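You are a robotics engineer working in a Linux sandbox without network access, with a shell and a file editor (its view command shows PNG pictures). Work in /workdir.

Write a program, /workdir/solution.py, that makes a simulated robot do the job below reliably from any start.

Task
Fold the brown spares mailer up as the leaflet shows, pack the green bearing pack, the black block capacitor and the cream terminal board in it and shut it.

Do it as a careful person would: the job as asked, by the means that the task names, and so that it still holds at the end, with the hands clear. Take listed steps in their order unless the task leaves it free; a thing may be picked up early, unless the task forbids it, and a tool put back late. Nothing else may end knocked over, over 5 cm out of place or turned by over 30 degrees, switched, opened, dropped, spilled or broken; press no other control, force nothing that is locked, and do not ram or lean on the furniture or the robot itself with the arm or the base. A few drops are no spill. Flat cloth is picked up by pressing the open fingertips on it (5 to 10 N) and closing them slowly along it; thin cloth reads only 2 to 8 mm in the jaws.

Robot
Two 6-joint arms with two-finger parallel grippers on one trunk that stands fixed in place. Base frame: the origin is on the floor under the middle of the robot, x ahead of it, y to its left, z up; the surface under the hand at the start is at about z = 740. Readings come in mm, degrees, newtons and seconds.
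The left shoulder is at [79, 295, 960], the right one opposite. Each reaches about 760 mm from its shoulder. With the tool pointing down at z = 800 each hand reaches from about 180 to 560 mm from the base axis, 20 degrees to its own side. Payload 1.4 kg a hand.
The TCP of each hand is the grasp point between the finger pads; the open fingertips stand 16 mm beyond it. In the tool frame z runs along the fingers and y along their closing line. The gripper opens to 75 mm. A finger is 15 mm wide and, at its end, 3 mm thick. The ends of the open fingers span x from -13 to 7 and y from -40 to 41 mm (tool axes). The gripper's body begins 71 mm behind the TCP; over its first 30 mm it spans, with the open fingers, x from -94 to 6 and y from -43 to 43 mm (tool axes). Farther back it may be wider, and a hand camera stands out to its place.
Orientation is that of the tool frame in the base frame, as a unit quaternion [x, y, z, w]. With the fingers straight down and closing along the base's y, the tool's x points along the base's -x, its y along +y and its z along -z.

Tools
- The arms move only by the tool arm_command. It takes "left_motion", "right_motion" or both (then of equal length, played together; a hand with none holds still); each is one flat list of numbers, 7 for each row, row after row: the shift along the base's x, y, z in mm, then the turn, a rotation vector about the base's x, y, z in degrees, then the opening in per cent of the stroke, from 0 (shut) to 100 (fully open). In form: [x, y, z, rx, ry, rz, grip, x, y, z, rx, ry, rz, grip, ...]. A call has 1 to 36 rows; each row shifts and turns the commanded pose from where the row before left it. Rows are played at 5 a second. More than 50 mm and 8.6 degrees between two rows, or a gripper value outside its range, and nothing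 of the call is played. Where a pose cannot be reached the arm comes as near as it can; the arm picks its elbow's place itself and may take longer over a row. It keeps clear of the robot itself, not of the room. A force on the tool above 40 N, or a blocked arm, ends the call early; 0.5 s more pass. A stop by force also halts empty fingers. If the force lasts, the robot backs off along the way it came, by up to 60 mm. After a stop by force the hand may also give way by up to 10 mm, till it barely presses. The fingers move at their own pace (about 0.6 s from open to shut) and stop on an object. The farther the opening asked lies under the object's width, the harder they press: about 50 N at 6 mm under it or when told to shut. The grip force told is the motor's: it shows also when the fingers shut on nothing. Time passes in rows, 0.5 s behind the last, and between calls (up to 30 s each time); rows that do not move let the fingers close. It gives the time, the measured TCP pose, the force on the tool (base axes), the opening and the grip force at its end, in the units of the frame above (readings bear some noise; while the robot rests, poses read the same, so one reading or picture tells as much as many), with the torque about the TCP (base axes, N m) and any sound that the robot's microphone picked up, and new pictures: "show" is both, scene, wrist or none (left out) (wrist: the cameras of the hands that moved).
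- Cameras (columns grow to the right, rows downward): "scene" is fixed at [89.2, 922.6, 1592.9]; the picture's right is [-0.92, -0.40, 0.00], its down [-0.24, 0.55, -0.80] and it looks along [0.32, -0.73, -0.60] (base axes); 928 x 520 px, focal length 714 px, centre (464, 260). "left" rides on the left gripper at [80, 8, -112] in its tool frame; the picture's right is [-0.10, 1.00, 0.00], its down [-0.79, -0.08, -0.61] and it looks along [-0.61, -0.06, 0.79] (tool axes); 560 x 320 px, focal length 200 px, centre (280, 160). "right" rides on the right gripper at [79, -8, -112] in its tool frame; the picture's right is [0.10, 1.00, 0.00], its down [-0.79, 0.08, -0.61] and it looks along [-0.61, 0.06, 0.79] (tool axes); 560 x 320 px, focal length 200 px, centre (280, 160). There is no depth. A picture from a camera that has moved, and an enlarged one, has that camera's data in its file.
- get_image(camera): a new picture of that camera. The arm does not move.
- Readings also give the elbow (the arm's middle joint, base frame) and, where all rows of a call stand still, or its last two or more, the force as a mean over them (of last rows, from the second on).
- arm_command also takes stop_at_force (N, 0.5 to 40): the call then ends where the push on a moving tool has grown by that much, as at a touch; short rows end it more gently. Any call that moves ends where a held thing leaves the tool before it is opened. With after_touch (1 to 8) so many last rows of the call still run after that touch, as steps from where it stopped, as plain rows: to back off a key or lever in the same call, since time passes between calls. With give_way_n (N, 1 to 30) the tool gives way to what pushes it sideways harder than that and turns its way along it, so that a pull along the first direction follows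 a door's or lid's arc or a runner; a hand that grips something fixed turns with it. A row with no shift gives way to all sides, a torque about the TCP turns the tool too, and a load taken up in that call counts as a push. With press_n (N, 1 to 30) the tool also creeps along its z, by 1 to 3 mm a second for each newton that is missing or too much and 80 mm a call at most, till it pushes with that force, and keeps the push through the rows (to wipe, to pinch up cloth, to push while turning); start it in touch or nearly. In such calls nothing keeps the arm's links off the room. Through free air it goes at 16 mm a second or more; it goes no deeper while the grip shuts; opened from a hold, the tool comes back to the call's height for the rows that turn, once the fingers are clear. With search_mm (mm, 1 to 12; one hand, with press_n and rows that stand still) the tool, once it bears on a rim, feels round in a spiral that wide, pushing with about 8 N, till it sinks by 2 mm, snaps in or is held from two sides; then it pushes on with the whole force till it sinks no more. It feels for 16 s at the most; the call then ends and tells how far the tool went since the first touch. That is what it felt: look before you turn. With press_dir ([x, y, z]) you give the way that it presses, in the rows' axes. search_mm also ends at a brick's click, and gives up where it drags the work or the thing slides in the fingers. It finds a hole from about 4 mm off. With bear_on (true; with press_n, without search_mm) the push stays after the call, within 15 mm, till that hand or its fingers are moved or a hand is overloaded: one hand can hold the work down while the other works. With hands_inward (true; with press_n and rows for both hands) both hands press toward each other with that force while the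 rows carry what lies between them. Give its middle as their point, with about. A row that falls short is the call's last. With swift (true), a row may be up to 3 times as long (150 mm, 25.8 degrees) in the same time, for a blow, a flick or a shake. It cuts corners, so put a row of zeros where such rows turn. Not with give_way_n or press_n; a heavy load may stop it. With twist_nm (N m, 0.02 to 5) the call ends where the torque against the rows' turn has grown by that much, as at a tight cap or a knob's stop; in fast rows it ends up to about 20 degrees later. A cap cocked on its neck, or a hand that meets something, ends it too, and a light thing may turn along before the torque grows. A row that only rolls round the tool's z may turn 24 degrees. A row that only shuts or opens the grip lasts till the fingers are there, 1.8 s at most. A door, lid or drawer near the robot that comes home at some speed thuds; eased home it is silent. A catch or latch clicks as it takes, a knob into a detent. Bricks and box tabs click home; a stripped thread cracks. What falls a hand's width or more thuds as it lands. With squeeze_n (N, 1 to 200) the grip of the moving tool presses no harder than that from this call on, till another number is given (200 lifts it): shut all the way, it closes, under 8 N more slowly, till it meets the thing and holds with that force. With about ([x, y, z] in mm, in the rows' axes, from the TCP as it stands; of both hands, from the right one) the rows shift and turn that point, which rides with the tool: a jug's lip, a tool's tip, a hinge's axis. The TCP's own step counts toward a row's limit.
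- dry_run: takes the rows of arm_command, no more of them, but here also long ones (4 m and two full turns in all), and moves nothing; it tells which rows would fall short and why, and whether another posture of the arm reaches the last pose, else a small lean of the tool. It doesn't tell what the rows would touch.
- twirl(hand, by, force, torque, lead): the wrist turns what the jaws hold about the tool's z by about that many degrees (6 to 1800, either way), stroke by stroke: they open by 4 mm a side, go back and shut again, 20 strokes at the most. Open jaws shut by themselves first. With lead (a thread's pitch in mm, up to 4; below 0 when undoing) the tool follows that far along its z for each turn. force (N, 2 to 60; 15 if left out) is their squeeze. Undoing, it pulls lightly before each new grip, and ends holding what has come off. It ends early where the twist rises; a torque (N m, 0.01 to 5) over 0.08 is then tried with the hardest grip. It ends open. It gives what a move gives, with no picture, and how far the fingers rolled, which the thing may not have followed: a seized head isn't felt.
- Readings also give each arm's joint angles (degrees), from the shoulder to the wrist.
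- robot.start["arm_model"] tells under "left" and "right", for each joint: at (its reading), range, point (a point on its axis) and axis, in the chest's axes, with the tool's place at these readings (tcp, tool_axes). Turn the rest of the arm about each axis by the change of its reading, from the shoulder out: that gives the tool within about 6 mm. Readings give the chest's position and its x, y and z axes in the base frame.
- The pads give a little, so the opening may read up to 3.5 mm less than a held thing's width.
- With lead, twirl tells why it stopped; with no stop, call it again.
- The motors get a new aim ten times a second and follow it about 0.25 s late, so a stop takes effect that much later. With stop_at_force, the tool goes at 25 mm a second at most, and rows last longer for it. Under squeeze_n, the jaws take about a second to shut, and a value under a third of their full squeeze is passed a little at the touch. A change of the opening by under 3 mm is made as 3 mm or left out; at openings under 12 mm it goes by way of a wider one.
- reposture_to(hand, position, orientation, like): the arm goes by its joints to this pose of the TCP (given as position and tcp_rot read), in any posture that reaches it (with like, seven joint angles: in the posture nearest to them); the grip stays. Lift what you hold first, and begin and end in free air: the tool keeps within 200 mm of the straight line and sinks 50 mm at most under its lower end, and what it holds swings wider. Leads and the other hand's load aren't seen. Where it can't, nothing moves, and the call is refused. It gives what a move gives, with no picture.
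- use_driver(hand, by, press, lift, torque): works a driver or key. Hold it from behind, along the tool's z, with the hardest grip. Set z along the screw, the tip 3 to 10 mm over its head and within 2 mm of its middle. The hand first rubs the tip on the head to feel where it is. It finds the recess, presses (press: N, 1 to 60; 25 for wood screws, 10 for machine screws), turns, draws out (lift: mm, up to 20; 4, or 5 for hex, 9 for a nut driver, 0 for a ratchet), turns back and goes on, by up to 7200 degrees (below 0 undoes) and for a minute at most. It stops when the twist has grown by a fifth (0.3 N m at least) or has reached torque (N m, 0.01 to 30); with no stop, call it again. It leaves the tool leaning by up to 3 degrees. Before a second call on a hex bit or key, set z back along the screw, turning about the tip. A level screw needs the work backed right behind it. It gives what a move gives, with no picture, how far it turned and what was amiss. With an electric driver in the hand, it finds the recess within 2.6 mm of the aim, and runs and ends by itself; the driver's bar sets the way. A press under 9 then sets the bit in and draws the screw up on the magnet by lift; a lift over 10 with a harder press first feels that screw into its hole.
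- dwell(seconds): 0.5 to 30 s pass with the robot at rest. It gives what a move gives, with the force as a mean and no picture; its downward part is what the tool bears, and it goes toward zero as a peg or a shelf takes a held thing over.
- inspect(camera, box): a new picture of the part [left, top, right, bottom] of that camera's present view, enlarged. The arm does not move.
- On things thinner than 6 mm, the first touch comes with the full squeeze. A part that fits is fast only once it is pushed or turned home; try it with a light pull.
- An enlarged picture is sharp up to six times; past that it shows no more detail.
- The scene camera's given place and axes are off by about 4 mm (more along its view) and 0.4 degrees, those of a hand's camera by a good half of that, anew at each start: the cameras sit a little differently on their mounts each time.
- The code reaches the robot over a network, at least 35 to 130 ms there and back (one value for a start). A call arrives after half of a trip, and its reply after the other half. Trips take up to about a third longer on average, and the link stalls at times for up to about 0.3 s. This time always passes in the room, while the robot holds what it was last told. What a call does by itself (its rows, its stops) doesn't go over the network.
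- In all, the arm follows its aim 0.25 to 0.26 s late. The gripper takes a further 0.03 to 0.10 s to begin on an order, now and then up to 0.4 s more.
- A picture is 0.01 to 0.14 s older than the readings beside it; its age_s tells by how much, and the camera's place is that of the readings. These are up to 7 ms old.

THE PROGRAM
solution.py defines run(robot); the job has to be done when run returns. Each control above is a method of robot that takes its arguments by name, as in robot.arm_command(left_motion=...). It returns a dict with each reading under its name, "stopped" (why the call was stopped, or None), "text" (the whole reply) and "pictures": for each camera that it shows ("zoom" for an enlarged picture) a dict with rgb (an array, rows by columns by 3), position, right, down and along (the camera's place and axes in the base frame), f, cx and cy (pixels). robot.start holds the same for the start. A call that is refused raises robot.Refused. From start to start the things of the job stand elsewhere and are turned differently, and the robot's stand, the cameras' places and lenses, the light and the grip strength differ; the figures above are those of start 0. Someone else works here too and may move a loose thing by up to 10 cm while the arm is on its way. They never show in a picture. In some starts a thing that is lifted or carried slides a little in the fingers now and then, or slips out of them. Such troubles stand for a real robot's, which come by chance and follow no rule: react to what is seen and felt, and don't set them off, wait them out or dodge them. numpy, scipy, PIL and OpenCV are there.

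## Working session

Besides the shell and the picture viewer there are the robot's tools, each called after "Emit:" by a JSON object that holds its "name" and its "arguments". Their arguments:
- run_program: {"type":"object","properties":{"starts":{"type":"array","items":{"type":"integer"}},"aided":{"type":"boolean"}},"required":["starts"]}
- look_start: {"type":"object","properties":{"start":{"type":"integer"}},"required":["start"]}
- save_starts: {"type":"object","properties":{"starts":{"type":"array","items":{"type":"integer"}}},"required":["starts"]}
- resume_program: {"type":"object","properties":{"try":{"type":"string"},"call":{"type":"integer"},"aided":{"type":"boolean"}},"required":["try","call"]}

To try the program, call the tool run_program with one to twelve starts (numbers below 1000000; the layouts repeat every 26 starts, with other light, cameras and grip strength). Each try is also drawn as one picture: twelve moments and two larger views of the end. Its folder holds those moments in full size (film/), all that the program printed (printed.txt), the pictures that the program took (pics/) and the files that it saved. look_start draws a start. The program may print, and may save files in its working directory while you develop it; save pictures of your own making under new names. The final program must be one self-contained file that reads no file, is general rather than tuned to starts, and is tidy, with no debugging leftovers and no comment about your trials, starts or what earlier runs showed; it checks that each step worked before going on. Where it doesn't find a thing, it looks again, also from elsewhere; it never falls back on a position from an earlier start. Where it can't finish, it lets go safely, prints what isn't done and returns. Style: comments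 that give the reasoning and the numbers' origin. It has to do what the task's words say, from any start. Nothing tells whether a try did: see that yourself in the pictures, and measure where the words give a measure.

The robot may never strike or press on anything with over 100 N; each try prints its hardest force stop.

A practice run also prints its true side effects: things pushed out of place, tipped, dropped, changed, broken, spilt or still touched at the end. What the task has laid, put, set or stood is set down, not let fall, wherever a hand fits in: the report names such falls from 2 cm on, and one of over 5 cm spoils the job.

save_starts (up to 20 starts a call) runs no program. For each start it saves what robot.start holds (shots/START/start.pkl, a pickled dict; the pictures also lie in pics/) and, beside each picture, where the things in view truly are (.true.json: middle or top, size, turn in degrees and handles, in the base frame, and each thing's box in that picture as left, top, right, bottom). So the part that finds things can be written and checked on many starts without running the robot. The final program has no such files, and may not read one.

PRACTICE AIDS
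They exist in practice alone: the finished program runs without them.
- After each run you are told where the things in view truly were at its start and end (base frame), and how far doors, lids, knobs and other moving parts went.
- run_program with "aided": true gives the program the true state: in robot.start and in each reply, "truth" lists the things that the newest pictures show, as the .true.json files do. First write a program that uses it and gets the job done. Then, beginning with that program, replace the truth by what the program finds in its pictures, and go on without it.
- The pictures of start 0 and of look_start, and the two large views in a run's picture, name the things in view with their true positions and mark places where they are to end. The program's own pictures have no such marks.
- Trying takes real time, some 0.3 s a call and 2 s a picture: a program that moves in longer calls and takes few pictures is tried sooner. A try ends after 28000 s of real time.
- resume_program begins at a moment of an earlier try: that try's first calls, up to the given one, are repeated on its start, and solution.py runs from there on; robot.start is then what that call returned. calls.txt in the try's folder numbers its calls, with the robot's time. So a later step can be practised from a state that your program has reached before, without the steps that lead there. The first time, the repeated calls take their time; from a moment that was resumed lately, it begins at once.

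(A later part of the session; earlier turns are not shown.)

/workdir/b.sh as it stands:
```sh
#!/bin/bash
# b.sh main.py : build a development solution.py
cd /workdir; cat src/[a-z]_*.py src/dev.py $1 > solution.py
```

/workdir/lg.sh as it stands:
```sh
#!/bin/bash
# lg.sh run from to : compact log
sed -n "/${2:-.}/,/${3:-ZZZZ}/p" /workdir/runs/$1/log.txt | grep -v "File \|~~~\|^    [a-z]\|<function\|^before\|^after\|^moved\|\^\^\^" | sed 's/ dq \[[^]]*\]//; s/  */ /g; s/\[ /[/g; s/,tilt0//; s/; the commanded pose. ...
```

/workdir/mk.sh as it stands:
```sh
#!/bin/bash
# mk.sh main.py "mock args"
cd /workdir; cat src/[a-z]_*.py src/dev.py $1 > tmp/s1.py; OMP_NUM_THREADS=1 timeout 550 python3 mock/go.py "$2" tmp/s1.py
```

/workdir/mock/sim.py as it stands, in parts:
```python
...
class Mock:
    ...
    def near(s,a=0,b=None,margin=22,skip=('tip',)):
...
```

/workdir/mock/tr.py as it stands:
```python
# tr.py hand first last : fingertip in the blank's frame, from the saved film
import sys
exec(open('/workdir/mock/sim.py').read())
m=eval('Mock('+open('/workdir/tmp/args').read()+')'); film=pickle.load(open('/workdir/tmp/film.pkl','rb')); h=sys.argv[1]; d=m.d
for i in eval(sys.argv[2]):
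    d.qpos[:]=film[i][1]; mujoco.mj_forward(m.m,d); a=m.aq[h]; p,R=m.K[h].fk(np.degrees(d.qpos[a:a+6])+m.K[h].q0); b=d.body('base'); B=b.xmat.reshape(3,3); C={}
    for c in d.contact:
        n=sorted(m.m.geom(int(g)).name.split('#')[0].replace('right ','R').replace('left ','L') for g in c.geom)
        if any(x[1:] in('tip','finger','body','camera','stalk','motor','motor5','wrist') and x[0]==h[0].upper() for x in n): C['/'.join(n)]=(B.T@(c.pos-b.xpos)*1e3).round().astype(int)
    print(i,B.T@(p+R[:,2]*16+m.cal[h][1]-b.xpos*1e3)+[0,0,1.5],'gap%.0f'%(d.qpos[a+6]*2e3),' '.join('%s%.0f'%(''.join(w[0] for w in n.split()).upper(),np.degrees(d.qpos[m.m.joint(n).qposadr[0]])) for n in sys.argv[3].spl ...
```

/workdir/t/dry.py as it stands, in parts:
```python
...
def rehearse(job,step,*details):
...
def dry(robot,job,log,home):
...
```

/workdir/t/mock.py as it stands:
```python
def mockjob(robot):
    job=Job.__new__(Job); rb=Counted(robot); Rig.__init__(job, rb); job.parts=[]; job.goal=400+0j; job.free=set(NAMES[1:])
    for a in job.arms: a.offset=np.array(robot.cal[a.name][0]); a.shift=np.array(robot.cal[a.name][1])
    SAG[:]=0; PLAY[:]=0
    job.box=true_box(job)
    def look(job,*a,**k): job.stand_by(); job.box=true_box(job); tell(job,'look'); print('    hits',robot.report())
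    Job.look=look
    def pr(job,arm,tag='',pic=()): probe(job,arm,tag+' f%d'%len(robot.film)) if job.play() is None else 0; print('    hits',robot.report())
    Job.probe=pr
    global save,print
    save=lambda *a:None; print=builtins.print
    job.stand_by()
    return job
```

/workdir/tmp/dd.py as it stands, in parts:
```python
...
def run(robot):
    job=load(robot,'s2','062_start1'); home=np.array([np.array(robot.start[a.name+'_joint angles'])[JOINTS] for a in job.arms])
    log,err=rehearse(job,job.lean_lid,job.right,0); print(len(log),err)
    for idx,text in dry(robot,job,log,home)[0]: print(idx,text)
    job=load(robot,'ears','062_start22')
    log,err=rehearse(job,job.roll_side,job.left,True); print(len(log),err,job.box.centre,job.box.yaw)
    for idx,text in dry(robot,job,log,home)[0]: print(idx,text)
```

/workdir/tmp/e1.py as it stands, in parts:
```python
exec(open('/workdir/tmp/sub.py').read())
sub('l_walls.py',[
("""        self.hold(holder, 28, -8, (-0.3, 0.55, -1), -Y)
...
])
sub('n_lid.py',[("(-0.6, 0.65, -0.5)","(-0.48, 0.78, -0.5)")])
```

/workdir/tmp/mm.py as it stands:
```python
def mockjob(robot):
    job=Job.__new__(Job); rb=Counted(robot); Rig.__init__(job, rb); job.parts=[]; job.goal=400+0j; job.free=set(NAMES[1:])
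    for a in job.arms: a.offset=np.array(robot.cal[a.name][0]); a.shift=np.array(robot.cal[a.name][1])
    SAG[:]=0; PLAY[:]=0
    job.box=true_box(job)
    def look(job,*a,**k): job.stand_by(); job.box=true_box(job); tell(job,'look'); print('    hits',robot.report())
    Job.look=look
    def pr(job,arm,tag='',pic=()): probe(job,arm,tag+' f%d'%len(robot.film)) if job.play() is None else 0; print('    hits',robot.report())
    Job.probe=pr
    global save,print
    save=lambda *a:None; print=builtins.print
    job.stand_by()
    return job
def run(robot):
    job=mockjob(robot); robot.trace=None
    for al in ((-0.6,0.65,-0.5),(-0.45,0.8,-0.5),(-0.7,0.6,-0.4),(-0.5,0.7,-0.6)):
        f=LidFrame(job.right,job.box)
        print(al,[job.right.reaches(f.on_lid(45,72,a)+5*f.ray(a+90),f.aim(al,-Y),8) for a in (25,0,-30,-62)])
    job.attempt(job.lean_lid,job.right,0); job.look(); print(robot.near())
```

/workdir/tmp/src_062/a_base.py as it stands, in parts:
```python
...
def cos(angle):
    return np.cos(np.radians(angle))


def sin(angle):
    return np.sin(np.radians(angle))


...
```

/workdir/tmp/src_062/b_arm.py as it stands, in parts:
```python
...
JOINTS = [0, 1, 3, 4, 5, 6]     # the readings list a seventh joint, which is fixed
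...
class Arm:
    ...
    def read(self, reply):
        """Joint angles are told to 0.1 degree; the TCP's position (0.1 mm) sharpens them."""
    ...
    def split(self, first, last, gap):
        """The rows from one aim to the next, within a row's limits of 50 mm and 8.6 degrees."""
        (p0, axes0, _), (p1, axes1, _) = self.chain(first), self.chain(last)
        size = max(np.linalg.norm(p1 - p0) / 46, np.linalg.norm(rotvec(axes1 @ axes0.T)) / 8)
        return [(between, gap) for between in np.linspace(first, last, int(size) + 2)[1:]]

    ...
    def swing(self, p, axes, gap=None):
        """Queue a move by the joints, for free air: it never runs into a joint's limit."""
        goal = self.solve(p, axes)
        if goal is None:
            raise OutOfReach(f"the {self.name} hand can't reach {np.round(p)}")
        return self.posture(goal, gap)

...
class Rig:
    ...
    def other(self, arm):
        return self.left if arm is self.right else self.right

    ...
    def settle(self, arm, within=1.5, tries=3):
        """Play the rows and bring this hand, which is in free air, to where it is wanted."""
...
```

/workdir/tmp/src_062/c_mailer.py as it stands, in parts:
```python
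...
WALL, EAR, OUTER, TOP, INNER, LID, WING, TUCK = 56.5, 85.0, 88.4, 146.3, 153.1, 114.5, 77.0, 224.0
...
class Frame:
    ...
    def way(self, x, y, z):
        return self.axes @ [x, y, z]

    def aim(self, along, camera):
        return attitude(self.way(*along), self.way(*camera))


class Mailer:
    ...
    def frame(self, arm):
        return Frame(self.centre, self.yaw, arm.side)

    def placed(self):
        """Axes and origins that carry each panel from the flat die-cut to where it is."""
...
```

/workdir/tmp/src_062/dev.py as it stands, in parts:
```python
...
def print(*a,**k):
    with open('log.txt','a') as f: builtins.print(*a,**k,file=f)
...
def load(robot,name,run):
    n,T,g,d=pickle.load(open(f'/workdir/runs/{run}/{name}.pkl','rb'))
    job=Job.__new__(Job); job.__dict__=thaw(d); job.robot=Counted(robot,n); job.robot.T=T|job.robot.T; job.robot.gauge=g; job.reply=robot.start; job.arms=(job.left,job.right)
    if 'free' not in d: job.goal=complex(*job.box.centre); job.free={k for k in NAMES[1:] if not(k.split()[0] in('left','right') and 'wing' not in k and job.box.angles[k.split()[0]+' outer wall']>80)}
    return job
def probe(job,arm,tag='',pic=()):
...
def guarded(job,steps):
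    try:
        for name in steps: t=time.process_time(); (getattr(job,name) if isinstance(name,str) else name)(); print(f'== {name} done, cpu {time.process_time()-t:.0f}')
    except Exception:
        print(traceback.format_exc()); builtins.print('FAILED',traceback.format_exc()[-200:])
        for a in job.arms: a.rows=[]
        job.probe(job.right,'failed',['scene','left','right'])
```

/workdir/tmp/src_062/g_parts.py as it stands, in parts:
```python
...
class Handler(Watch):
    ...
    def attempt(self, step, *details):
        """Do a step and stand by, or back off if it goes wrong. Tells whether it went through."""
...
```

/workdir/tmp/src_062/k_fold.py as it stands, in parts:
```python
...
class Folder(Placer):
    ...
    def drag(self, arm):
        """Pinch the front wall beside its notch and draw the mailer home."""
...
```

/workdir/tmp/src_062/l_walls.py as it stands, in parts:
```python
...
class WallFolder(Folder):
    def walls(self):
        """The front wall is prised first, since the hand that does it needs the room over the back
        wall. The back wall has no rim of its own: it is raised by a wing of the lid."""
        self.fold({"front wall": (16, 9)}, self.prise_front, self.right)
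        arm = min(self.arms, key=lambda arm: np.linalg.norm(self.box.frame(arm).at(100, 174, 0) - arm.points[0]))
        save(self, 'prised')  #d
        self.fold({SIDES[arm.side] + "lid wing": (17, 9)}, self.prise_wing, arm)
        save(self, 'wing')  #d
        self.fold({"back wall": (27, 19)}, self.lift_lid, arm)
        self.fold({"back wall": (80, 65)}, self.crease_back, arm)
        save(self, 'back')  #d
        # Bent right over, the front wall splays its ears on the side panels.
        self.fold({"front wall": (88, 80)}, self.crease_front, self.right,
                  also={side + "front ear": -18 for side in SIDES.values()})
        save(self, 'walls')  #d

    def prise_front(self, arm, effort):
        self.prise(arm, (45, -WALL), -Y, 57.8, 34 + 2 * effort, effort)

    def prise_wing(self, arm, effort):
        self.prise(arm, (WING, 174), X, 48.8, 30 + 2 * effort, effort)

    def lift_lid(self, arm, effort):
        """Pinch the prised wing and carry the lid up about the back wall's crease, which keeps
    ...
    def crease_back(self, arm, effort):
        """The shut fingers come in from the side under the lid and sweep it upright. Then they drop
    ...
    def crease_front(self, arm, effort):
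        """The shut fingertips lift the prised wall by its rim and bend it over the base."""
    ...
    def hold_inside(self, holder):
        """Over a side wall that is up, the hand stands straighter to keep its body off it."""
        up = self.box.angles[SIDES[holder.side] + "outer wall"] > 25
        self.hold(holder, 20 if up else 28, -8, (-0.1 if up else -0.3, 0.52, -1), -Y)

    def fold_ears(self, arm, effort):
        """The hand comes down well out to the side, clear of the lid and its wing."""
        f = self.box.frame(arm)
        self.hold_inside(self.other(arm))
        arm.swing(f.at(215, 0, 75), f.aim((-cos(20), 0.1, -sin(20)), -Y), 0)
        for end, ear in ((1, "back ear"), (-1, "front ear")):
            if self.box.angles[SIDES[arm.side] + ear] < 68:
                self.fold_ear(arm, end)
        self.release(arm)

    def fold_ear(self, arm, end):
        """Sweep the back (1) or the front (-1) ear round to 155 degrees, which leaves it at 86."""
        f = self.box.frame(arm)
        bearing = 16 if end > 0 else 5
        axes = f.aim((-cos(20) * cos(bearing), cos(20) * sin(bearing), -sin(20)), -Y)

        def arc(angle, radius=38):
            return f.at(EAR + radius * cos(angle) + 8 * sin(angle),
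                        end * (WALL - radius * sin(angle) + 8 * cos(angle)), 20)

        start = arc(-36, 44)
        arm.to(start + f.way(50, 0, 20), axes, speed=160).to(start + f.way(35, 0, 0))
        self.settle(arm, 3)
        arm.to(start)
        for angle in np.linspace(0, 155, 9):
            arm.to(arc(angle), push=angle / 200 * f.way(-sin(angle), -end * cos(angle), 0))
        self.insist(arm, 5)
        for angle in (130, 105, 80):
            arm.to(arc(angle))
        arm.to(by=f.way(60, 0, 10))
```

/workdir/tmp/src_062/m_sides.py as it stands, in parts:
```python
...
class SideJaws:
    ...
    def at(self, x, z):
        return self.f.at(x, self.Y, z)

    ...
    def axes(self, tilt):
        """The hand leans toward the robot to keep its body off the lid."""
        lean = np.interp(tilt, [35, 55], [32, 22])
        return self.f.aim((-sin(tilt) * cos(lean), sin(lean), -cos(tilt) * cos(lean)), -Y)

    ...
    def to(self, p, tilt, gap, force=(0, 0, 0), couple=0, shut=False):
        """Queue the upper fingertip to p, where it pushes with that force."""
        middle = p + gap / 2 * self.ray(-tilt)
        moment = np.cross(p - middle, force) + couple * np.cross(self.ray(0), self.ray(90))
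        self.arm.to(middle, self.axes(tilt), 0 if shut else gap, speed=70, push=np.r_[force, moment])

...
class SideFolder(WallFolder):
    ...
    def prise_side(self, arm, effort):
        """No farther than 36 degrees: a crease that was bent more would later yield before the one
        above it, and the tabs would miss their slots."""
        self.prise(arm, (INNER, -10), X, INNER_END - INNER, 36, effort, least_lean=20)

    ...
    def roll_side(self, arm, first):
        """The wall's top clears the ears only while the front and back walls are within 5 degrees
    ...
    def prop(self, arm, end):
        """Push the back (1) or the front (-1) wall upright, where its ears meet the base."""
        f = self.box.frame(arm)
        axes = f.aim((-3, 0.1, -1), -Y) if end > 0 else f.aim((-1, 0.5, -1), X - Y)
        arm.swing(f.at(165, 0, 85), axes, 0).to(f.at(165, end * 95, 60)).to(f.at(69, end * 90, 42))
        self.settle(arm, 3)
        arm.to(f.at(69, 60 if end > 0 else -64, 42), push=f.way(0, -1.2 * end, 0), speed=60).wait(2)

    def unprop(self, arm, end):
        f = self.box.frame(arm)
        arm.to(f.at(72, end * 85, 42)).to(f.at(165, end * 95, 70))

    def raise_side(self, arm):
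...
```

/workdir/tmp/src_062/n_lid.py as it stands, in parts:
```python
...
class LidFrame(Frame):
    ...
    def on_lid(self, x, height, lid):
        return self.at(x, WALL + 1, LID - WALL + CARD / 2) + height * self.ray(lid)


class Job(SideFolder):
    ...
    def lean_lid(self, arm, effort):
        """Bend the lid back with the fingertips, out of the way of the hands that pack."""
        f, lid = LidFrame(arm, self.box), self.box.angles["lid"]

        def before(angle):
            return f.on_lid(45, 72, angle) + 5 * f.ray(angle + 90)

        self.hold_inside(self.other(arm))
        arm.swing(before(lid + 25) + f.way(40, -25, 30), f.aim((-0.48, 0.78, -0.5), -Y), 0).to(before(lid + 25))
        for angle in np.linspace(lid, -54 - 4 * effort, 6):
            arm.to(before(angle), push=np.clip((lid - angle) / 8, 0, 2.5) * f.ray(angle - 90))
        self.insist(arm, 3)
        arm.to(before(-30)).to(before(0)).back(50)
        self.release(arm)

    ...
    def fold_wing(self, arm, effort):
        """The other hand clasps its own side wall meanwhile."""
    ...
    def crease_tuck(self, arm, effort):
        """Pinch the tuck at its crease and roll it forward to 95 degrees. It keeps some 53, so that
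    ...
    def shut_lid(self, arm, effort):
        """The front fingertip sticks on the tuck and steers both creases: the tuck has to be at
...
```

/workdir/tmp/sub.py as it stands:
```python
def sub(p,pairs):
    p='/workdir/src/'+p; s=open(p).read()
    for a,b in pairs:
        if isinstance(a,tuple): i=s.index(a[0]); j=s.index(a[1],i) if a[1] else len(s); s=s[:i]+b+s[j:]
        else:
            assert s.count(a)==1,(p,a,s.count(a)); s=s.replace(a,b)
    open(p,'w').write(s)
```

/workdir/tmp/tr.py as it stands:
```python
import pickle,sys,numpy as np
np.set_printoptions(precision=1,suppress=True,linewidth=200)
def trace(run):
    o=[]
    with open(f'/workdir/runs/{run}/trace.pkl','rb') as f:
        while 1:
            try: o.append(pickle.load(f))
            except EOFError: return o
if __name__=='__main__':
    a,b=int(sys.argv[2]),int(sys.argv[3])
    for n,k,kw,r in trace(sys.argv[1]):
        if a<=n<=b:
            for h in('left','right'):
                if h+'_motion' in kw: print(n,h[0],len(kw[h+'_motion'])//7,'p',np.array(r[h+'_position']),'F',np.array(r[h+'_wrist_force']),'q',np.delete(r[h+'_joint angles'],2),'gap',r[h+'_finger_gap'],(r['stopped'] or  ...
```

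```bash
cd /workdir; python3 - <<'EOF'
exec(open('/workdir/tmp/sub.py').read())
sub('m_sides.py',[
("""        arm.swing(f.at(165, 0, 85), axes, 0).to(f.at(165, end * 95, 60)).to(f.at(69, end * 90, 42))
""","""        if end > 0:     # round the lid's wing, and in under it
            arm.swing(f.at(165, 0, 85), axes, 0).to(f.at(165, 95, 60)).to(f.at(69, 90, 42))
        else:
            arm.swing(f.at(95, -85, 110), axes, 0).to(f.at(69, -85, 42))
"""),
("""        arm.to(f.at(72, end * 85, 42)).to(f.at(165, end * 95, 70))
""","""        arm.to(f.at(72, end * 85, 42)).to(f.at(165, 95, 70) if end > 0 else f.at(110, -80, 85))
""")])
sub('n_lid.py',[("f.on_lid(45, 72, angle)","f.on_lid(62, 72, angle)"),("f.aim((-0.48, 0.78, -0.5), -Y)","f.aim((-0.68, 0.62, -0.42), -Y)")])
EOF
cat >> t/dry.py <<'EOF'
def sweep(robot,cases,poses,seed=0):
    rng=np.random.default_rng(seed); cals=sorted(glob.glob('/workdir/runs/062_start*/placed.pkl'))
    home=np.array([np.array(robot.start[a+'_joint angles'])[JOINTS] for a in('left','right')])
    for name,state,call in cases:
        for pose in poses(state):
            job=load(robot,state,'062_start12'); c=cals[rng.integers(len(cals))].split('/')[-2]; other=load(robot,'placed',c)
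            for a,b in zip(job.arms,other.arms): a.offset,a.shift,a.tilt=b.offset,b.shift,b.tilt
            job.box.centre=np.array(pose[:2],float); job.box.yaw=-90+pose[2]
            keep=globals()['print']; globals()['print']=lambda *a,**k:None
            try: log,err=rehearse(job,lambda:call(job))
            finally: globals()['print']=keep
            if err: print(name,pose,c[9:],err)
            if not log: continue
            res,q=dry(robot,job,log,home)
            for idx,text in res:
                for line in text.split('\n'):
                    if 'every row' in line: continue
                    m=re.match(r'(\w+) hand would fall short: row ([\d, \-to]+) \(row (\d+): ([^;]*); short by ([\d.]+) mm and ([\d.]+)',line)
                    if not m: print(name,pose,line[:150]); continue
                    rows=[int(r) for r in re.findall(r'\d+',m[2]) if int(r)>4]
                    if not rows: continue
                    k=int(m[1]=='right'); a=job.arms[k]; f=job.box.frame(a); i=idx[rows[0]-5]
                    print(name,pose,c[9:],m[1],f'{i}/{len(log)}',len(rows),'rows',m[4][8:],m[5],m[6],'tip',np.round(f.axes.T@(a.pose(q[i,k])[0]-f.origin)))
    print('done')
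def poses(state):
    xs=(360,425) if state in('placed','prised','wing') else (360,425) if state=='wing' else (400,436)
    return [(x,y,t) for x in xs for y,t in ((-38,-12),(38,12),(-38,12),(38,-12))]
def with_angles(job,**k):
    job.box.angles|={n.replace('_',' '):v for n,v in k.items()}; return job
CASES=[('prise_front','placed',lambda j:j.prise_front(j.right,0)),
 ('prise_wing R','prised',lambda j:j.prise_wing(j.right,0)),('prise_wing L','prised',lambda j:j.prise_wing(j.left,0)),
 ('lift_lid R','wing',lambda j:j.lift_lid(j.right,0)),('lift_lid L','wing',lambda j:j.lift_lid(j.left,0)),
 ('crease_back R','wing',lambda j:with_angles(j,back_wall=27).crease_back(j.right,0)),('crease_back L','wing',lambda j:with_angles(j,back_wall=27).crease_back(j.left,0)),
 ('crease_front','back',lambda j:j.crease_front(j.right,0)),
 ('drag R','walls',lambda j:j.drag(j.right)),('drag L','walls',lambda j:j.drag(j.left)),
 ('ears R','walls',lambda j:j.fold_ears(j.right,0)),('ears L','walls',lambda j:j.fold_ears(j.left,0)),
 ('prise_side R','walls',lambda j:j.prise_side(j.right,0)),('prise_side L','walls',lambda j:j.prise_side(j.left,0)),
 ('roll L','ears',lambda j:j.roll_side(j.left,True)),('roll R','s1',lambda j:j.roll_side(j.right,False)),
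 ('lean','s2',lambda j:j.lean_lid(j.right,0)),
 ('wing R','packed',lambda j:j.fold_wing(j.right,0)),('wing L','packed',lambda j:j.fold_wing(j.left,0)),
 ('tuck','wings',lambda j:j.crease_tuck(j.left,0)),('shut','flaps',lambda j:j.shut_lid(j.right,0))]
EOF
cat > t/d1.py <<'EOF'
def run(robot):
    sweep(robot,CASES,poses)
EOF
cat t/dry.py t/d1.py > tmp/dd.py; ./b.sh tmp/dd.py
```

```text
(no output)
```

Emit:
{"name": "run_program", "arguments": {"starts": [1], "aided": true}}

```text
start 1: the program ran to its end; ended at 212 s after 275 calls; force stops 0; side effects: none; picture: runs/064_start1/film.png
truly, at the start (base frame, mm): brown spares mailer middle [431.0, -9.0, 742.0], turned -158.0 degrees; green bearing pack middle [389.0, 268.0, 749.0], turned -34.0 degrees; brown spares mailer inside top [433.0, -13.0, 743.0], turned -158.0 degrees; black block capacitor middle [547.0, 202.0, 750.0], turned 5.0 degrees; cream terminal board middle [363.0, -365.0, 751.0], turned 88.0 degrees; brown spares mailer right back ear middle [362.0, -128.0, 742.0], turned to -0.0 degrees (shut 90.0, open 0.0); brown spares mailer right inner wall middle [263.0, -78.0, 742.0], turned to -0.0 degrees (shut 90.0, open 0.0); brown spares mailer right wall top middle [293.0, -66.0, 742.0], turned to -0.0 degrees (shut 90.0, open 0.0); brown spares mailer right outer wall middle [323.0, -54.0, 742.0], turned to -0.0 degrees (shut 90.0, open 0.0); brown spares mailer right front ear middle [298.0, 27.0, 742.0], turned to -0.0 degrees (shut 90.0, open 0.0); brown spares mailer front wall middle [399.0, 70.0, 742.0], turned to -0.0 degrees (shut 90.0, open 0.0); brown spares mailer right lid wing middle [405.0, -204.0, 742.0], turned to -0.0 degrees (shut 90.0, open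 0.0); brown spares mailer back wall middle [464.0, -88.0, 742.0], turned to -0.1 degrees (shut 90.0, open 0.0); brown spares mailer left front ear middle [501.0, 111.0, 742.0], turned to -0.0 degrees (shut 90.0, open 0.0); brown spares mailer lid middle [496.0, -166.0, 742.0], turned to -0.0 degrees (shut 90.0, open 0.0); brown spares mailer left outer wall middle [540.0, 36.0, 742.0], turned to -0.0 degrees (shut 90.0, open 0.0)
truly, at the end (base frame, mm): brown spares mailer middle [431.0, -9.0, 742.0], turned -158.0 degrees; green bearing pack middle [389.0, 268.0, 749.0], turned -34.0 degrees; brown spares mailer inside top [433.0, -13.0, 743.0], turned -158.0 degrees; black block capacitor middle [547.0, 202.0, 750.0], turned 5.0 degrees; cream terminal board middle [363.0, -365.0, 751.0], turned 88.0 degrees; brown spares mailer right back ear middle [362.0, -128.0, 742.0], turned to -0.0 degrees (shut 90.0, open 0.0); brown spares mailer right inner wall middle [263.0, -78.0, 742.0], turned to -0.0 degrees (shut 90.0, open 0.0); brown spares mailer right wall top middle [293.0, -66.0, 742.0], turned to -0.0 degrees (shut 90.0, open 0.0); brown spares mailer right outer wall middle [323.0, -54.0, 742.0], turned to -0.0 degrees (shut 90.0, open 0.0); brown spares mailer right front ear middle [298.0, 27.0, 742.0], turned to -0.0 degrees (shut 90.0, open 0.0); brown spares mailer front wall middle [399.0, 70.0, 742.0], turned to -0.0 degrees (shut 90.0, open 0.0); brown spares mailer right lid wing middle [405.0, -204.0, 742.0], turned to -0.0 degrees (shut 90.0, open 0.0); brown spares mailer back wall middle [464.0, -88.0, 742.0], turned to -0.1 degrees (shut 90.0, open 0.0); brown spares mailer left front ear middle [501.0, 111.0, 742.0], turned to -0.0 degrees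 (shut 90.0, open 0.0); brown spares mailer lid middle [496.0, -166.0, 742.0], turned to -0.0 degrees (shut 90.0, open 0.0); brown spares mailer left outer wall middle [540.0, 36.0, 742.0], turned to -0.0 degrees (shut 90.0, open 0.0)
truly, parts that move: brown spares mailer right back ear turns from 90 (shut) to 0 (open) degrees: -0 at the start, -0 to -0 on the way, -0 at the end; brown spares mailer right inner wall turns from 90 (shut) to 0 (open) degrees: -0 at the start, -0 to -0 on the way, -0 at the end; brown spares mailer right wall top turns from 90 (shut) to 0 (open) degrees: -0 at the start, -0 to -0 on the way, -0 at the end; brown spares mailer right outer wall turns from 90 (shut) to 0 (open) degrees: -0 at the start, -0 to -0 on the way, -0 at the end; brown spares mailer right front ear turns from 90 (shut) to 0 (open) degrees: -0 at the start, -0 to -0 on the way, -0 at the end; brown spares mailer front wall turns from 90 (shut) to 0 (open) degrees: -0 at the start, -0 to -0 on the way, -0 at the end; brown spares mailer right lid wing turns from 90 (shut) to 0 (open) degrees: -0 at the start, -0 to -0 on the way, -0 at the end; brown spares mailer back wall turns from 90 (shut) to 0 (open) degrees: -0.1 at the start, -0.1 to -0.1 on the way, -0.1 at the end
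```

```bash
cd /workdir; cut -c1-200 runs/064_start1/log.txt
```

```text
ears R (400, -38, -12) 4 right 39/82 5 rows would meet the robot's body 12.0 1.0 tip [167. -87.  46.]
ears R (400, 38, -12) 15 right 41/84 3 rows would meet the robot's body 30.0 3.0 tip [164. -88.  47.]
ears L (400, 38, 12) 18 left 41/84 5 rows would meet the robot's body 12.0 1.0 tip [166. -90.  48.]
ears L (400, -38, 12) 15 left 41/84 3 rows would meet the robot's body 23.0 2.0 tip [164. -89.  49.]
roll L (400, 38, 12) 2 left 10/151 7 rows would meet the robot's body 8.0 1.0 tip [ 89. -87.  88.]
roll L (400, -38, 12) 7 left 12/164 21 rows would meet the robot's body 26.0 0.0 tip [ 83. -87.  71.]
wing R (400, -38, 12) 3 left 20/81 13 rows would meet the robot's body 9.0 2.0 tip [ 95. -37.  29.]
wing R (400, -38, 12) 3 left 46/81 2 rows would meet the robot's body 21.0 7.0 tip [105. -46.  20.]
wing R (436, -38, 12) 6 OutOfReach("the right hand can't reach [ 592. -166.  842.]")
wing L (436, 38, -12) 2 OutOfReach("the left hand can't reach [592. 166. 842.]")
done
```

```bash
cd /workdir; ./lg.sh 062_start6 'CHECKPOINT back' 'CHECKPOINT ears' | head -50;  ./lg.sh 062_start3 'CHECKPOINT back' 'CHECKPOINT ears' | head -40
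```

```text
CHECKPOINT back call 141
[look ] c149 t351 box(406,-9,-92) BW78 LBE2 lid-5  share 0.95 (408,-8,-92) FW14 BW70 lid-4 | d(1.7,0.5,-0.3) BW-8
felt -1.0
[under] c156 t362 box(406,-9,-92) BW71  r tip [41.8 -119.6 1.7] miss [-2. 7.7 1.2] F [-0.4 3.2 -3.9] gap 0.0
[upright] c157 t364 box(406,-9,-92) FW93  r tip [39.1 -57.2 54. ] miss [0.8 -3.8 -4.7] F [-1.7 6.8 -3.1] gap 0.0
[flat] c159 t367 box(406,-9,-92) FW145 LFE-21 RFE-21  r tip [45. -21.5 30.2] miss [-5. 1.8 -0.8] F [-3.4 8.8 -12.4] gap 0.0
[look FW] c164 t383 box(407,-9,-92) FW147 LFE-13 RFE-13  share 0.93 (409,-8,-92) FW87 BW70 lid-4 | d(2.1,0.5,-0.2) FW-60
CHECKPOINT walls call 164
== walls done, cpu 10
[flat] c168 t394 box(407,-9,-92) FW87 RBE146  r tip [54.6 33.2 21.5] miss [-0.6 0. -1.5] F [-1. 1. -0.5] gap 0.0
[flat] c172 t406 box(407,-9,-92) FW80 RBE86 RFE154  r tip [52.6 -35.7 20.9] miss [1.3 2.5 -0.9] F [0.5 -0.5 -0.2] gap 0.0
[look RFE RBE] c177 t419 box(407,-9,-92) RFE86  share 0.88 (408,-9,-92) RFE80 RBE86 FW83 BW71 lid-5 | d(1.1,0.3,-0.2) FW+4 RFE-6
lean 20 force 18.0 landed 6.4 0.7
slid 5 -2.4 0.7
gap 73.3 miss [1.8 3.1 1.1]
[rolled] c189 t442 box(411,-4,-94) BW80 RBE98 RFE103 RIW30 RWT13  r tip [161.9 -13.8 21.6] miss [-1.8 3.8 3.7] F [0.7 0.1 -14.3] gap 59.5
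[look RIW] c194 t449 box(412,-2,-95) BW78 RBE86 RFE87 RIW9 RWT1  share 0.86 (413,-2,-95) RIW10 FW82 BW78 lid-5 | d(1.4,0.2,0.1) FW+4 RFE-8
[flat] c200 t462 box(412,-2,-95) BW42 LBE132  l tip [52.3 31. 19.1] miss [1.7 2.1 0.9] F [-0.6 2.7 0.6] gap 0.0
[flat] c204 t474 box(412,-2,-95) BW54 LBE77 LFE154  l tip [54.5 -36. 21.2] miss [-0.5 2.8 -1.2] F [-1.2 0. -0.2] gap 0.0
[look LFE LBE] c209 t487 box(412,-2,-95) LFE88  share 0.92 (414,-3,-95) LFE89 LBE78 FW79 BW55 lid-7 | d(2.0,-0.9,0.1) RFE-9 LLW-3
lean 20 force 18.0 landed 5.3 1.3
slid 5 -4.8 1.4
gap 69.8 miss [0.3 -5.2 1.2]
[rolled] c221 t514 box(413,-9,-94) BW56 LFE93 LIW38 LWT3  l tip [165.5 -10.5 20.5] miss [-7.9 0.6 4.9] F [-0.7 -1.3 -13.7] gap 51.8
[look LIW] c226 t520 box(413,-11,-93) LBE76 LFE88 LIW11 LWT-0  share 0.93 (414,-12,-94) LIW10 FW79 BW57 lid-7 | d(1.1,-0.8,-0.5) RFE-9 LWT+3 LLW-3
CHECKPOINT ears call 226

CHECKPOINT back call 128
[look ] c135 t315 box(411,-14,-81) BW80 RBE1  share 0.94 (410,-16,-81) FW15 BW68 lid2 | d(-0.6,-1.7,-0.4) BW-11
felt 0.4
[under] c141 t325 box(411,-14,-81) BW69  r tip [38.2 -111.6 3.7] miss [1.8 -0.4 0.5] F [0.2 -0.2 0.8] gap 0.0
[upright] c142 t328 box(418,-17,-77) BW71 FW81  r tip [45.5 -57.6 50.4] miss [-5.5 -3.4 -1.4] F [-1.6 5.7 -2. ] gap 0.0
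[flat] c144 t330 box(418,-16,-77) FW140 LFE-10 RFE-10  r tip [40.6 -14.7 33.5] miss [-0.6 -4.9 -4.1] F [-0.3 2.3 -5.1] gap 0.0
[look FW] c149 t346 box(418,-16,-77) FW83 LFE-0 RFE-0  share 0.92 (417,-17,-77) FW87 BW69 lid2 | d(-1.0,-1.6,-0.2) FW+3 LFE-3
CHECKPOINT walls call 149
== walls done, cpu 17
 !! 153 stopped in row 3 (right hand): the force on the tool passed its limit at 40 N (the readings are from after the stop)
TROUBLE Stopped('stopped in row 3 (right hand): the force on the tool passed its limit at 40 N (the readings are from after the stop)
[look RFE RBE] c161 t371 box(418,-16,-77)   share 0.91 (417,-17,-77) RFE-2 RBE1 FW86 BW69 lid2 | d(-0.6,-1.2,-0.3) FW+3 LLW+3
RETRY ['right front ear', 'right back ear']
CHECKPOINT retry161 call 161
[flat] c164 t382 box(418,-16,-77) BW26 RBE116  r tip [52.9 32.6 20.3] miss [1. 0.6 -0.3] F [-0.4 1.5 -0.4] gap 0.0
[flat] c167 t394 box(418,-16,-77) BW31 FW77 RBE67 RFE155  r tip [53.4 -35.1 16.2] miss [0.5 1.9 3.8] F [0. -0.7 0.2] gap 0.0
[look RFE RBE] c172 t407 box(418,-16,-77) RFE90  share 0.79 (415,-15,-77) RFE93 RBE64 FW81 BW27 lid4 | d(-2.4,1.2,0.1) FW+3 BW-4 lid+4 RFE+3 RBE-3 ROW-3 RWT+3 RLW-3
RETRY ['right back ear']
CHECKPOINT retry172 call 172
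[look ] c181 t434 box(423,3,-89) BW33 FW84  share 0.86 (422,5,-89) FW87 BW30 lid4 | d(-0.8,1.7,-0.0) FW+3 BW-4 lid+4 ROW-4 RWT+3
[look RFE RBE] c186 t445 box(423,3,-89)   share 0.83 (422,5,-89) RFE91 RBE69 FW86 BW31 lid2 | d(-0.8,1.8,-0.1) ROW-3 RWT+3 RLW-3
lean 20 force 18.0 landed 5.6 1.0
slid 5 -2.1 0.8
gap 73.8 miss [2.8 3.7 1. ]
[rolled] c198 t471 box(421,7,-88) FW85 RFE111 RIW4 RWT2  r tip [156.2 -6. 18. ] miss [4.1 -4. 7.3] F [0.6 -1.2 -12.5] gap 51.2
[look RIW] c203 t477 box(420,8,-89) FW81 RFE90  share 0.84 (419,10,-89) RIW5 FW84 BW33 lid-0 | d(-1.0,1.6,-0.4) FW+3 ROW-3 RLW-3
RETRY ['right inner wall']
CHECKPOINT retry203 call 203
lean 20 force 20.0 landed 5.0 0.9
slid 5 -4.5 0.9
gap 73.8 miss [3.1 3.6 1.4]
[rolled] c215 t499 box(416,15,-87) BW35 FW92 RFE101 RIW6 RWT-0  r tip [157.9 -3.7 21.9] miss [0. -6.3 3.4] F [-2.1 -0.8 -9.1] gap 55.8
[look RIW] c220 t506 box(414,17,-88) FW81 RFE90 RWT2  share 0.86 (414,18,-88) RIW7 FW85 BW36 lid-2 | d(-0.0,0.6,-0.2) FW+4 RLW-3
RETRY ['right inner wall']
CHECKPOINT retry220 call 220
lean 20 force 22.0 landed 6.4 0.8
slid 4 -4.6 1.0
gap 73.8 miss [5.7 3.6 2.1]
[rolled] c228 t525 box(415,25,-89) RFE100 RIW47 RWT4  r tip [161.2 -13.4 19.4] miss [-3.4 3.5 5.9] F [1. -0.4 -18.1] gap 55.9
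```

```bash
cd /workdir; python3 tmp/tr.py 062_start3 150 154 | cut -c1-260; sed -n 23,63p mock/sim.py | cut -c1-220
```

```text
150 l 19 p [376.1 -17.4 777.9] F [-0.7 -0.2 17. ] q [ 45.7  32.5 120.8  -8.7 104.1  57.5] gap 0.0 
150 r 19 p [ 541.5 -156.3  770.8] F [ 4.9 -1.2 -1.4] q [-1.3 79.8 46.9 49.3 20.6 -4.3] gap 0.0 
151 r 1 p [ 539.6 -156.3  766.5] F [-2.5  0.4  3.6] q [-1.3 80.  47.3 48.9 20.6 -4.3] gap 0.0 
152 r 1 p [ 536.1 -156.3  760.5] F [-0.2 -0.4  2.8] q [-1.3 80.6 47.7 48.9 20.7 -4.3] gap 0.0 
153 r 12 p [ 536.9 -150.5  763. ] F [-9.1  3.1  4.2] q [-0.7 78.6 51.2 44.4 20.8 -1.6] gap 0.0 stopped in row 3 (right hand): the force on the to
154 l 9 p [345.5 -12.5 936.6] F [ 0.   0.7 -3.1] q [ 48.5   6.7 115.3  20.1 105.3  60.1] gap 15.0 
class Mock:
    Refused=Refused
    def __init__(s,blank=(400,0,-90),edge=335,items=(),cal=CAL18,start=18,K=1.1,mu=.85,angles={},mt=.9,rigid=False):
        R={'front wall':89.5,'back wall':89,**{a+b:v for a in('left ','right ') for b,v in(('front ear',89.5),('back ear',89.5),('outer wall',89.6),('wall top',86),('inner wall',94))}} if rigid else {}; angles=R|angles
        st=pickle.load(open(f'/workdir/shots/{start}/start.pkl','rb')); s.cal=cal; s.edge=edge; s.K={h:Kin(st,h) for h in cal}; s.P=panels(); s.V={}; A=[]
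        def mesh(name,V,ex,mass=0):
            V=np.array(V,float)/1000; s.V[name]=V; A.append(f'<mesh name="{name}" vertex="{S(V)}"/>'); return f'<geom name="{name}" type="mesh" mesh="{name}" mass="{mass}" {ex}/>'
        def blk(x,y,z): return [(a,b,c) for a in x for b in y for c in z]
        def cyl(a,b,r):
            a,b=np.array(a,float),np.array(b,float); Q=tool(b-a,[.3,.9,.1]); return [e+r*(Q[:,0]*np.cos(t)+Q[:,1]*np.sin(t)) for e in(a,b) for t in np.arange(10)*np.pi/5]
        X=mesh('table',blk((edge,1000),(-800,800),(715,740)),f'friction="{mt}" contype="1" conaffinity="30"')
        X+=mesh('stand',blk((-60,170),(-450,450),(800,870)),'contype="32" conaffinity="14"')
        def panel(n):
            par,pv,ax,L,G=s.P[n]; x=f'<body name="{n}"'+(f' pos="{S([blank[0]/1e3,blank[1]/1e3,.7415])}" euler="0 0 {blank[2]}"><freejoint name="base"/>' if not par else f'><joint name="{n}" pos="{S([pv[0]/1e3,pv[1]/1e3,
            for i,g in enumerate(G): x+=mesh(f'{n}#{i}',[(a,b,z) for a,b in g for z in(-1.5,1.5)],'friction=".5" contype="2" conaffinity="31"',ConvexHull(g).volume*5e-7)
            return x+''.join(panel(c) for c in s.P if s.P[c][0]==n)+'</body>'
        X+=panel('base'); s.items=[]
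        for n,sz,(x,y,yaw) in items:
            s.items.append((n,sz)); X+=f'<body name="{n}" pos="{S([x/1e3,y/1e3,.743+sz[2]/2e3])}" euler="0 0 {yaw}"><freejoint/>'+mesh(n,blk(*[(-v/2,v/2) for v in sz]),'friction=".6" contype="16" conaffinity="31"',.05)+'
        act=''
        for h,bit in(('left',4),('right',8)):
            k=s.K[h]; ex=f'friction="{mu}" contype="{bit}" conaffinity="{31-bit}"'; T=lambda V:[k.p0+k.R0@v for v in np.array(V,float)]; pt=k.pt; w=k.p0+k.R0@[-44.5,0,-166]
            geo=[[],[cyl(pt[1],pt[2],32)],[cyl(pt[2],pt[3],30)],[cyl(pt[3]-k.ax[3]*38,pt[3]+k.ax[3]*38,34),cyl(pt[3]+(pt[4]-w),pt[4],25),cyl(w+unit(pt[4]-w)*32,w+unit(pt[4]-w)*95,30)],[cyl(w+k.R0[:,2]*20,w-k.R0[:,2]*28,3
                 [T(blk((-97,4),(-40,40),(-88,-64))),T(cyl((-44.5,0,-88),(-44.5,0,-145),29)),T(blk((-17,72),(-5,5),(-126,-116))),T([(83+a,b,-118+c) for a,c in((16,0),(-16,0),(0,16),(0,-16)) for b in(-20,20)])]]
            for j in range(6):
                X+=f'<body name="{h}{j}" gravcomp="1"'+(f' pos="{S(np.array(cal[h][1])/1e3)}"' if j==0 else '')+f'><inertial pos="{S(pt[min(j+1,5)]/1e3)}" mass=".3" diaginertia=".001 .001 .001"/><joint name="{h}{j}" pos=
                X+=''.join(mesh(f'{h} {["","upper","fore","wrist","motor","body"][j]}#{i}' if j<5 else f'{h} {["body","motor5","stalk","camera"][i]}',g,ex) for i,g in enumerate(geo[j]))
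                act+=f'<position joint="{h}{j}" kp="{[80,80,80,10,10,10][j]}"/>'
            for f in(1,-1):
                X+=f'<body gravcomp="1"><inertial pos="{S(k.p0/1e3)}" mass=".03" diaginertia="1e-5 1e-5 1e-5"/><joint name="{h}f{f}" type="slide" axis="{S(k.R0[:,1]*f)}" range="0 .0375" armature="1" damping="150"/>'
                for i in range(4): X+=mesh(f'{h} {"tip" if i==0 else "finger"}#{f}{i}',T([(x,f*y,z) for z,xb,t in SEC[i:i+2] for x in(5,xb) for y in(0,t)]),ex)
                X+='</body>'
            X+='</body>'*6; act+=f'<position joint="{h}f1" kp="30000" forcerange="-100 100"/>'
        ex=''.join(f'<exclude body1="{a} outer wall" body2="{b} wall"/>' for a in('left','right') for b in('front','back'))
        eq=''.join(f'<joint joint1="{h}f1" joint2="{h}f-1" solref=".004 1"/>' for h in cal)+''.join(f'<joint joint1="{n}" polycoef="{np.radians(v)} 0 0 0 0" solref=".004 1" solimp=".99 .999 .001"/>' for n,v in R.items())
        s.m=m=mujoco.MjModel.from_xml_string(f'<mujoco><option timestep=".002" integrator="implicitfast" cone="elliptic" impratio="20"/><default><geom solref=".004 1" solimp=".99 .999 .001"/></default><asset>{"".join(A)}
        s.d=d=mujoco.MjData(m); s.H=[n for n in s.P if n!='base']; s.hq=np.array([m.joint(n).qposadr[0] for n in s.H]); s.aq={h:m.joint(h+'0').qposadr[0] for h in cal}
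        s.hj=np.array([m.joint(n).id for n in s.H]); s.M=np.array([s.P[n][3]*K/1e3 for n in s.H]); s.rest=np.array([angles.get(n,0.) for n in s.H],float); s.hi=s.rest/.57+12; s.lo=s.rest-12; s.crept=s.rest*.1; d.qpos[s.h
        s.qc={h:s.K[h].q0.copy() for h in cal}; s.cmd={h:s.K[h].fk(s.qc[h]) for h in cal}; s.g={h:75. for h in cal}; s.gs=dict(s.g); s.sq={h:50 for h in cal}
        for h in cal: d.qpos[s.aq[h]:s.aq[h]+6]=np.radians(cal[h][0]); d.qpos[s.aq[h]+6:s.aq[h]+8]=.0375
        s.trace=None; s.film=[]; s.hits={}; s.n=0; s.run(.3,s.qc); s.start=dict(st)|s.read()
```

```bash
cd /workdir; cat > t/m1.py <<'EOF'
def run(robot):
    job=mockjob(robot); robot.trace=None
    job.attempt(job.fold_ears,job.right,0); job.look(); print(robot.near())
EOF
cat t/mock.py t/m1.py > tmp/mm.py; A="blank=(418,-2,-88),edge=300,angles={'back wall':66,'front wall':84,'right lid wing':19}"; ./mk.sh tmp/mm.py "$A" | cut -c1-250
python3 - <<'EOF'
exec(open('/workdir/tmp/sub.py').read())
sub('l_walls.py',[
('''        """Sweep the back (1) or the front (-1) ear round to 155 degrees, which leaves it at 86."""''',
'''        """Sweep the back (1) or the front (-1) ear round to 155 degrees, which leaves it at 86. The
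        fingertips sink on their way, so that their friction draws the ear's wall upright."""'''),
("f.aim((-cos(20) * cos(bearing), cos(20) * sin(bearing), -sin(20)), -Y)","f.aim((-cos(24) * cos(bearing), cos(24) * sin(bearing), -sin(24)), -Y)"),
("""end * (WALL - radius * sin(angle) + 8 * cos(angle)), 20)""","""end * (WALL - radius * sin(angle) + 8 * cos(angle)),
                        np.interp(angle, [0, 90, 155], [35, 32, 20]))"""),
("start + f.way(50, 0, 20)","start + f.way(50, 0, 10)"),
("f.aim((-cos(20), 0.1, -sin(20)), -Y), 0)","f.aim((-cos(24), 0.1, -sin(24)), -Y), 0)"),
])
EOF
./mk.sh tmp/mm.py "$A" | cut -c1-250
```

```text
[flat f46] c3 t10 box(418,-2,-88,tilt0) BW63 FW84 RBE148 RLW19
      r tip [57.5 40.3 23.7] miss [-3.6 -7.  -3.7] F [-1.8 -0.  -0.9] dq [ 0.5  0.4  0.2  0.8 -0.4 -0.1] gap -1.0
    hits base/Ltip 17, Rback ear/Rtip 3
[flat f73] c6 t21 box(418,-2,-88,tilt0) FW82 RBE86 RFE147
      r tip [ 55.9 -32.5  20. ] miss [-1.9 -0.7 -0. ] F [-1.7 -0.6 -0.2] dq [ 0.3  0.1 -0.1 -0.2 -0.1 -0. ] gap -1.0
    hits base/Ltip 17, Rback ear/Rtip 2, Rfront ear/Rtip 3
[look] c8 t32 box(418,-2,-88,tilt0) FW84 RFE85
    hits base/Ltip 16, Rfront ear/Rtip 2
Rbody/table 7@33, Rfinger/table 20@33, Rback ear/Rfinger 6@35, Rcamera/Rfront ear 14@46, back wall/Rfinger 12@46, Rbody/Rlid wing 13@46, Rfinger/Rlid wing 15@46, Rfinger/Rfront ear 11@62, front wall/Lfinger 5@65, front wall/Lbody 4@65, Lbody/Lfront e
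wall 19 s, film 105
[flat f46] c3 t10 box(418,-2,-88,tilt0) BW64 FW84 RBE148 RLW19
      r tip [55.1 39.9 27.1] miss [-1.2 -6.7 -7.1] F [-1.2  0.1 -1.5] dq [ 0.3  0.5  0.3  1.   0.3 -0.3] gap -1.0
    hits base/Ltip 27, Rback ear/Rtip 3
[flat f72] c6 t21 box(418,-2,-88,tilt0) FW85 RBE86 RFE147
      r tip [ 54.6 -31.6  23.3] miss [-0.6 -1.6 -3.3] F [-1.3 -0.8 -1. ] dq [ 0.2  0.2  0.1  0.1  0.6 -0.2] gap -1.0
    hits base/Ltip 27, Rback ear/Rtip 3, Rfront ear/Rtip 13
[look] c8 t32 box(418,-2,-88,tilt0) RFE85
    hits base/Ltip 16, Rfront ear/Rtip 2
Lfinger/lid 16@40, Lfinger/Llid wing 16@40, Lbody/lid 20@40, Lbody/Llid wing 20@40, Rfinger/Rlid wing 7@45, lid/Rfinger 21@45, Rbody/Rlid wing 3@46, Rcamera/Rfront ear 14@46, back wall/Rfinger 11@46, Lfinger/Lfront ear 17@63, front wall/Lbody 3@64, L
wall 15 s, film 103
```

```bash
cd /workdir; cat > t/r.py <<'EOF'
def old_ear(self, arm, end):
    f = self.box.frame(arm)
    bearing = 16 if end > 0 else 5
    axes = f.aim((-cos(20) * cos(bearing), cos(20) * sin(bearing), -sin(20)), -Y)
    def arc(angle, radius=38):
        return f.at(EAR + radius * cos(angle) + 8 * sin(angle), end * (WALL - radius * sin(angle) + 8 * cos(angle)), 20)
    start = arc(-36, 44)
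    arm.to(start + f.way(50, 0, 20), axes, speed=160).to(start + f.way(35, 0, 0))
    self.settle(arm, 3)
    arm.to(start)
    for angle in np.linspace(0, 155, 9):
        arm.to(arc(angle), push=angle / 200 * f.way(-sin(angle), -end * cos(angle), 0))
        self.probe(arm,f'{angle:.0f}',['scene','right','left'])
def run(robot):
    job=load(robot,'retry161','062_start3'); arm=job.right
    f = job.box.frame(arm); job.hold_inside(job.left)
    arm.swing(f.at(215, 0, 75), f.aim((-cos(20), 0.1, -sin(20)), -Y), 0)
    guarded(job,[lambda:old_ear(job,arm,1)])
EOF
./b.sh t/r.py
```

```text
(no output)
```

Emit:
{"name": "resume_program", "arguments": {"try": "062_start3", "call": 161, "aided": true}}

```text
start 3: the program ran to its end; ended at 386 s after 37 calls; force stops 1, the hardest at 40 N; side effects: sp box is still touched; sp box right back ear is still touched; picture: runs/065_start3/film.png
truly, at the start (base frame, mm): brown spares mailer middle [348.0, -19.0, 742.0], turned 146.0 degrees; green bearing pack middle [305.0, 221.0, 749.0], turned 139.0 degrees; brown spares mailer inside top [346.0, -22.0, 743.0], turned 146.0 degrees; black block capacitor middle [423.0, 243.0, 750.0], turned -169.0 degrees; cream terminal board middle [347.0, -373.0, 751.0], turned -84.0 degrees; brown spares mailer right front ear middle [303.0, 112.0, 742.0], turned to -0.0 degrees (shut 90.0, open 0.0); brown spares mailer right outer wall middle [250.0, 46.0, 742.0], turned to -0.0 degrees (shut 90.0, open 0.0); brown spares mailer right wall top middle [223.0, 64.0, 742.0], turned to -0.0 degrees (shut 90.0, open 0.0); brown spares mailer right inner wall middle [197.0, 82.0, 742.0], turned to -0.0 degrees (shut 90.0, open 0.0); brown spares mailer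 front wall middle [395.0, 52.0, 742.0], turned to -0.0 degrees (shut 90.0, open 0.0); brown spares mailer back wall middle [300.0, -90.0, 742.0], turned to -0.1 degrees (shut 90.0, open 0.0); brown spares mailer lid middle [254.0, -160.0, 742.0], turned to -0.0 degrees (shut 90.0, open 0.0); brown spares mailer left lid wing middle [335.0, -215.0, 742.0], turned to -0.0 degrees (shut 90.0, open 0.0); brown spares mailer left back ear middle [393.0, -150.0, 742.0], turned to -0.0 degrees (shut 90.0, open 0.0); brown spares mailer tuck flap middle [210.0, -227.0, 742.0], turned to 0.0 degrees (shut 90.0, open 0.0); brown spares mailer right lid wing middle [172.0, -106.0, 742.0], turned to -0.0 degrees (shut 90.0, open 0.0)
truly, at the end (base frame, mm): brown spares mailer middle [418.0, -17.0, 741.0], turned -77.0 degrees; green bearing pack middle [486.0, 325.0, 749.0], turned -175.0 degrees; brown spares mailer inside top [422.0, -16.0, 743.0], turned -77.0 degrees; black block capacitor middle [572.0, 322.0, 750.0], turned -177.0 degrees; cream terminal board middle [347.0, -373.0, 751.0], turned -84.0 degrees; brown spares mailer right back ear middle [496.0, -73.0, 775.0], turned to 122.7 degrees (shut 90.0, open 0.0); brown spares mailer front wall middle [360.0, -31.0, 770.0], turned to 83.4 degrees (shut 90.0, open 0.0); brown spares mailer right outer wall middle [444.0, -132.0, 741.0], turned to 0.0 degrees (shut 90.0, open 0.0); brown spares mailer left outer wall middle [392.0, 97.0, 741.0], turned to 0.0 degrees (shut 90.0, open 0.0); brown spares mailer left front ear middle [335.0, 76.0, 769.0], turned to -0.4 degrees (shut 90.0, open 0.0); brown spares mailer back wall middle [495.0, 0.0, 760.0], turned to 40.5 degrees (shut 90.0, open 0.0); brown spares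 mailer right wall top middle [451.0, -163.0, 742.0], turned to 0.0 degrees (shut 90.0, open 0.0); brown spares mailer right front ear middle [384.0, -138.0, 769.0], turned to -0.4 degrees (shut 90.0, open 0.0); brown spares mailer left wall top middle [385.0, 129.0, 742.0], turned to 0.0 degrees (shut 90.0, open 0.0); brown spares mailer right inner wall middle [458.0, -194.0, 742.0], turned to 0.0 degrees (shut 90.0, open 0.0); brown spares mailer left back ear middle [470.0, 107.0, 759.0], turned to -1.0 degrees (shut 90.0, open 0.0)
truly, parts that move: brown spares mailer right front ear turns from 90 (shut) to 0 (open) degrees: -0 at the start, -12.5 to 0.2 on the way, -0.4 at the end; brown spares mailer right outer wall turns from 90 (shut) to 0 (open) degrees: -0 at the start, -0 to 0.2 on the way, 0 at the end; brown spares mailer right wall top turns from 90 (shut) to 0 (open) degrees: -0 at the start, -0 to -0 on the way, 0 at the end; brown spares mailer right inner wall turns from 90 (shut) to 0 (open) degrees: -0 at the start, -0 to -0 on the way, 0 at the end; brown spares mailer front wall turns from 90 (shut) to 0 (open) degrees: -0 at the start, -0 to 140.8 on the way, 83.4 at the end; brown spares mailer back wall turns from 90 (shut) to 0 (open) degrees: -0.1 at the start, -0.1 to 137.9 on the way, 40.5 at the end; brown spares mailer lid turns from 90 (shut) to 0 (open) degrees: -0 at the start, -11.5 to 0.3 on the way, 0.2 at the end; brown spares mailer left lid wing turns from 90 (shut) to 0 (open) degrees: -0 at the start, -0 to 0.2 on the way, 0.2 at the end
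```

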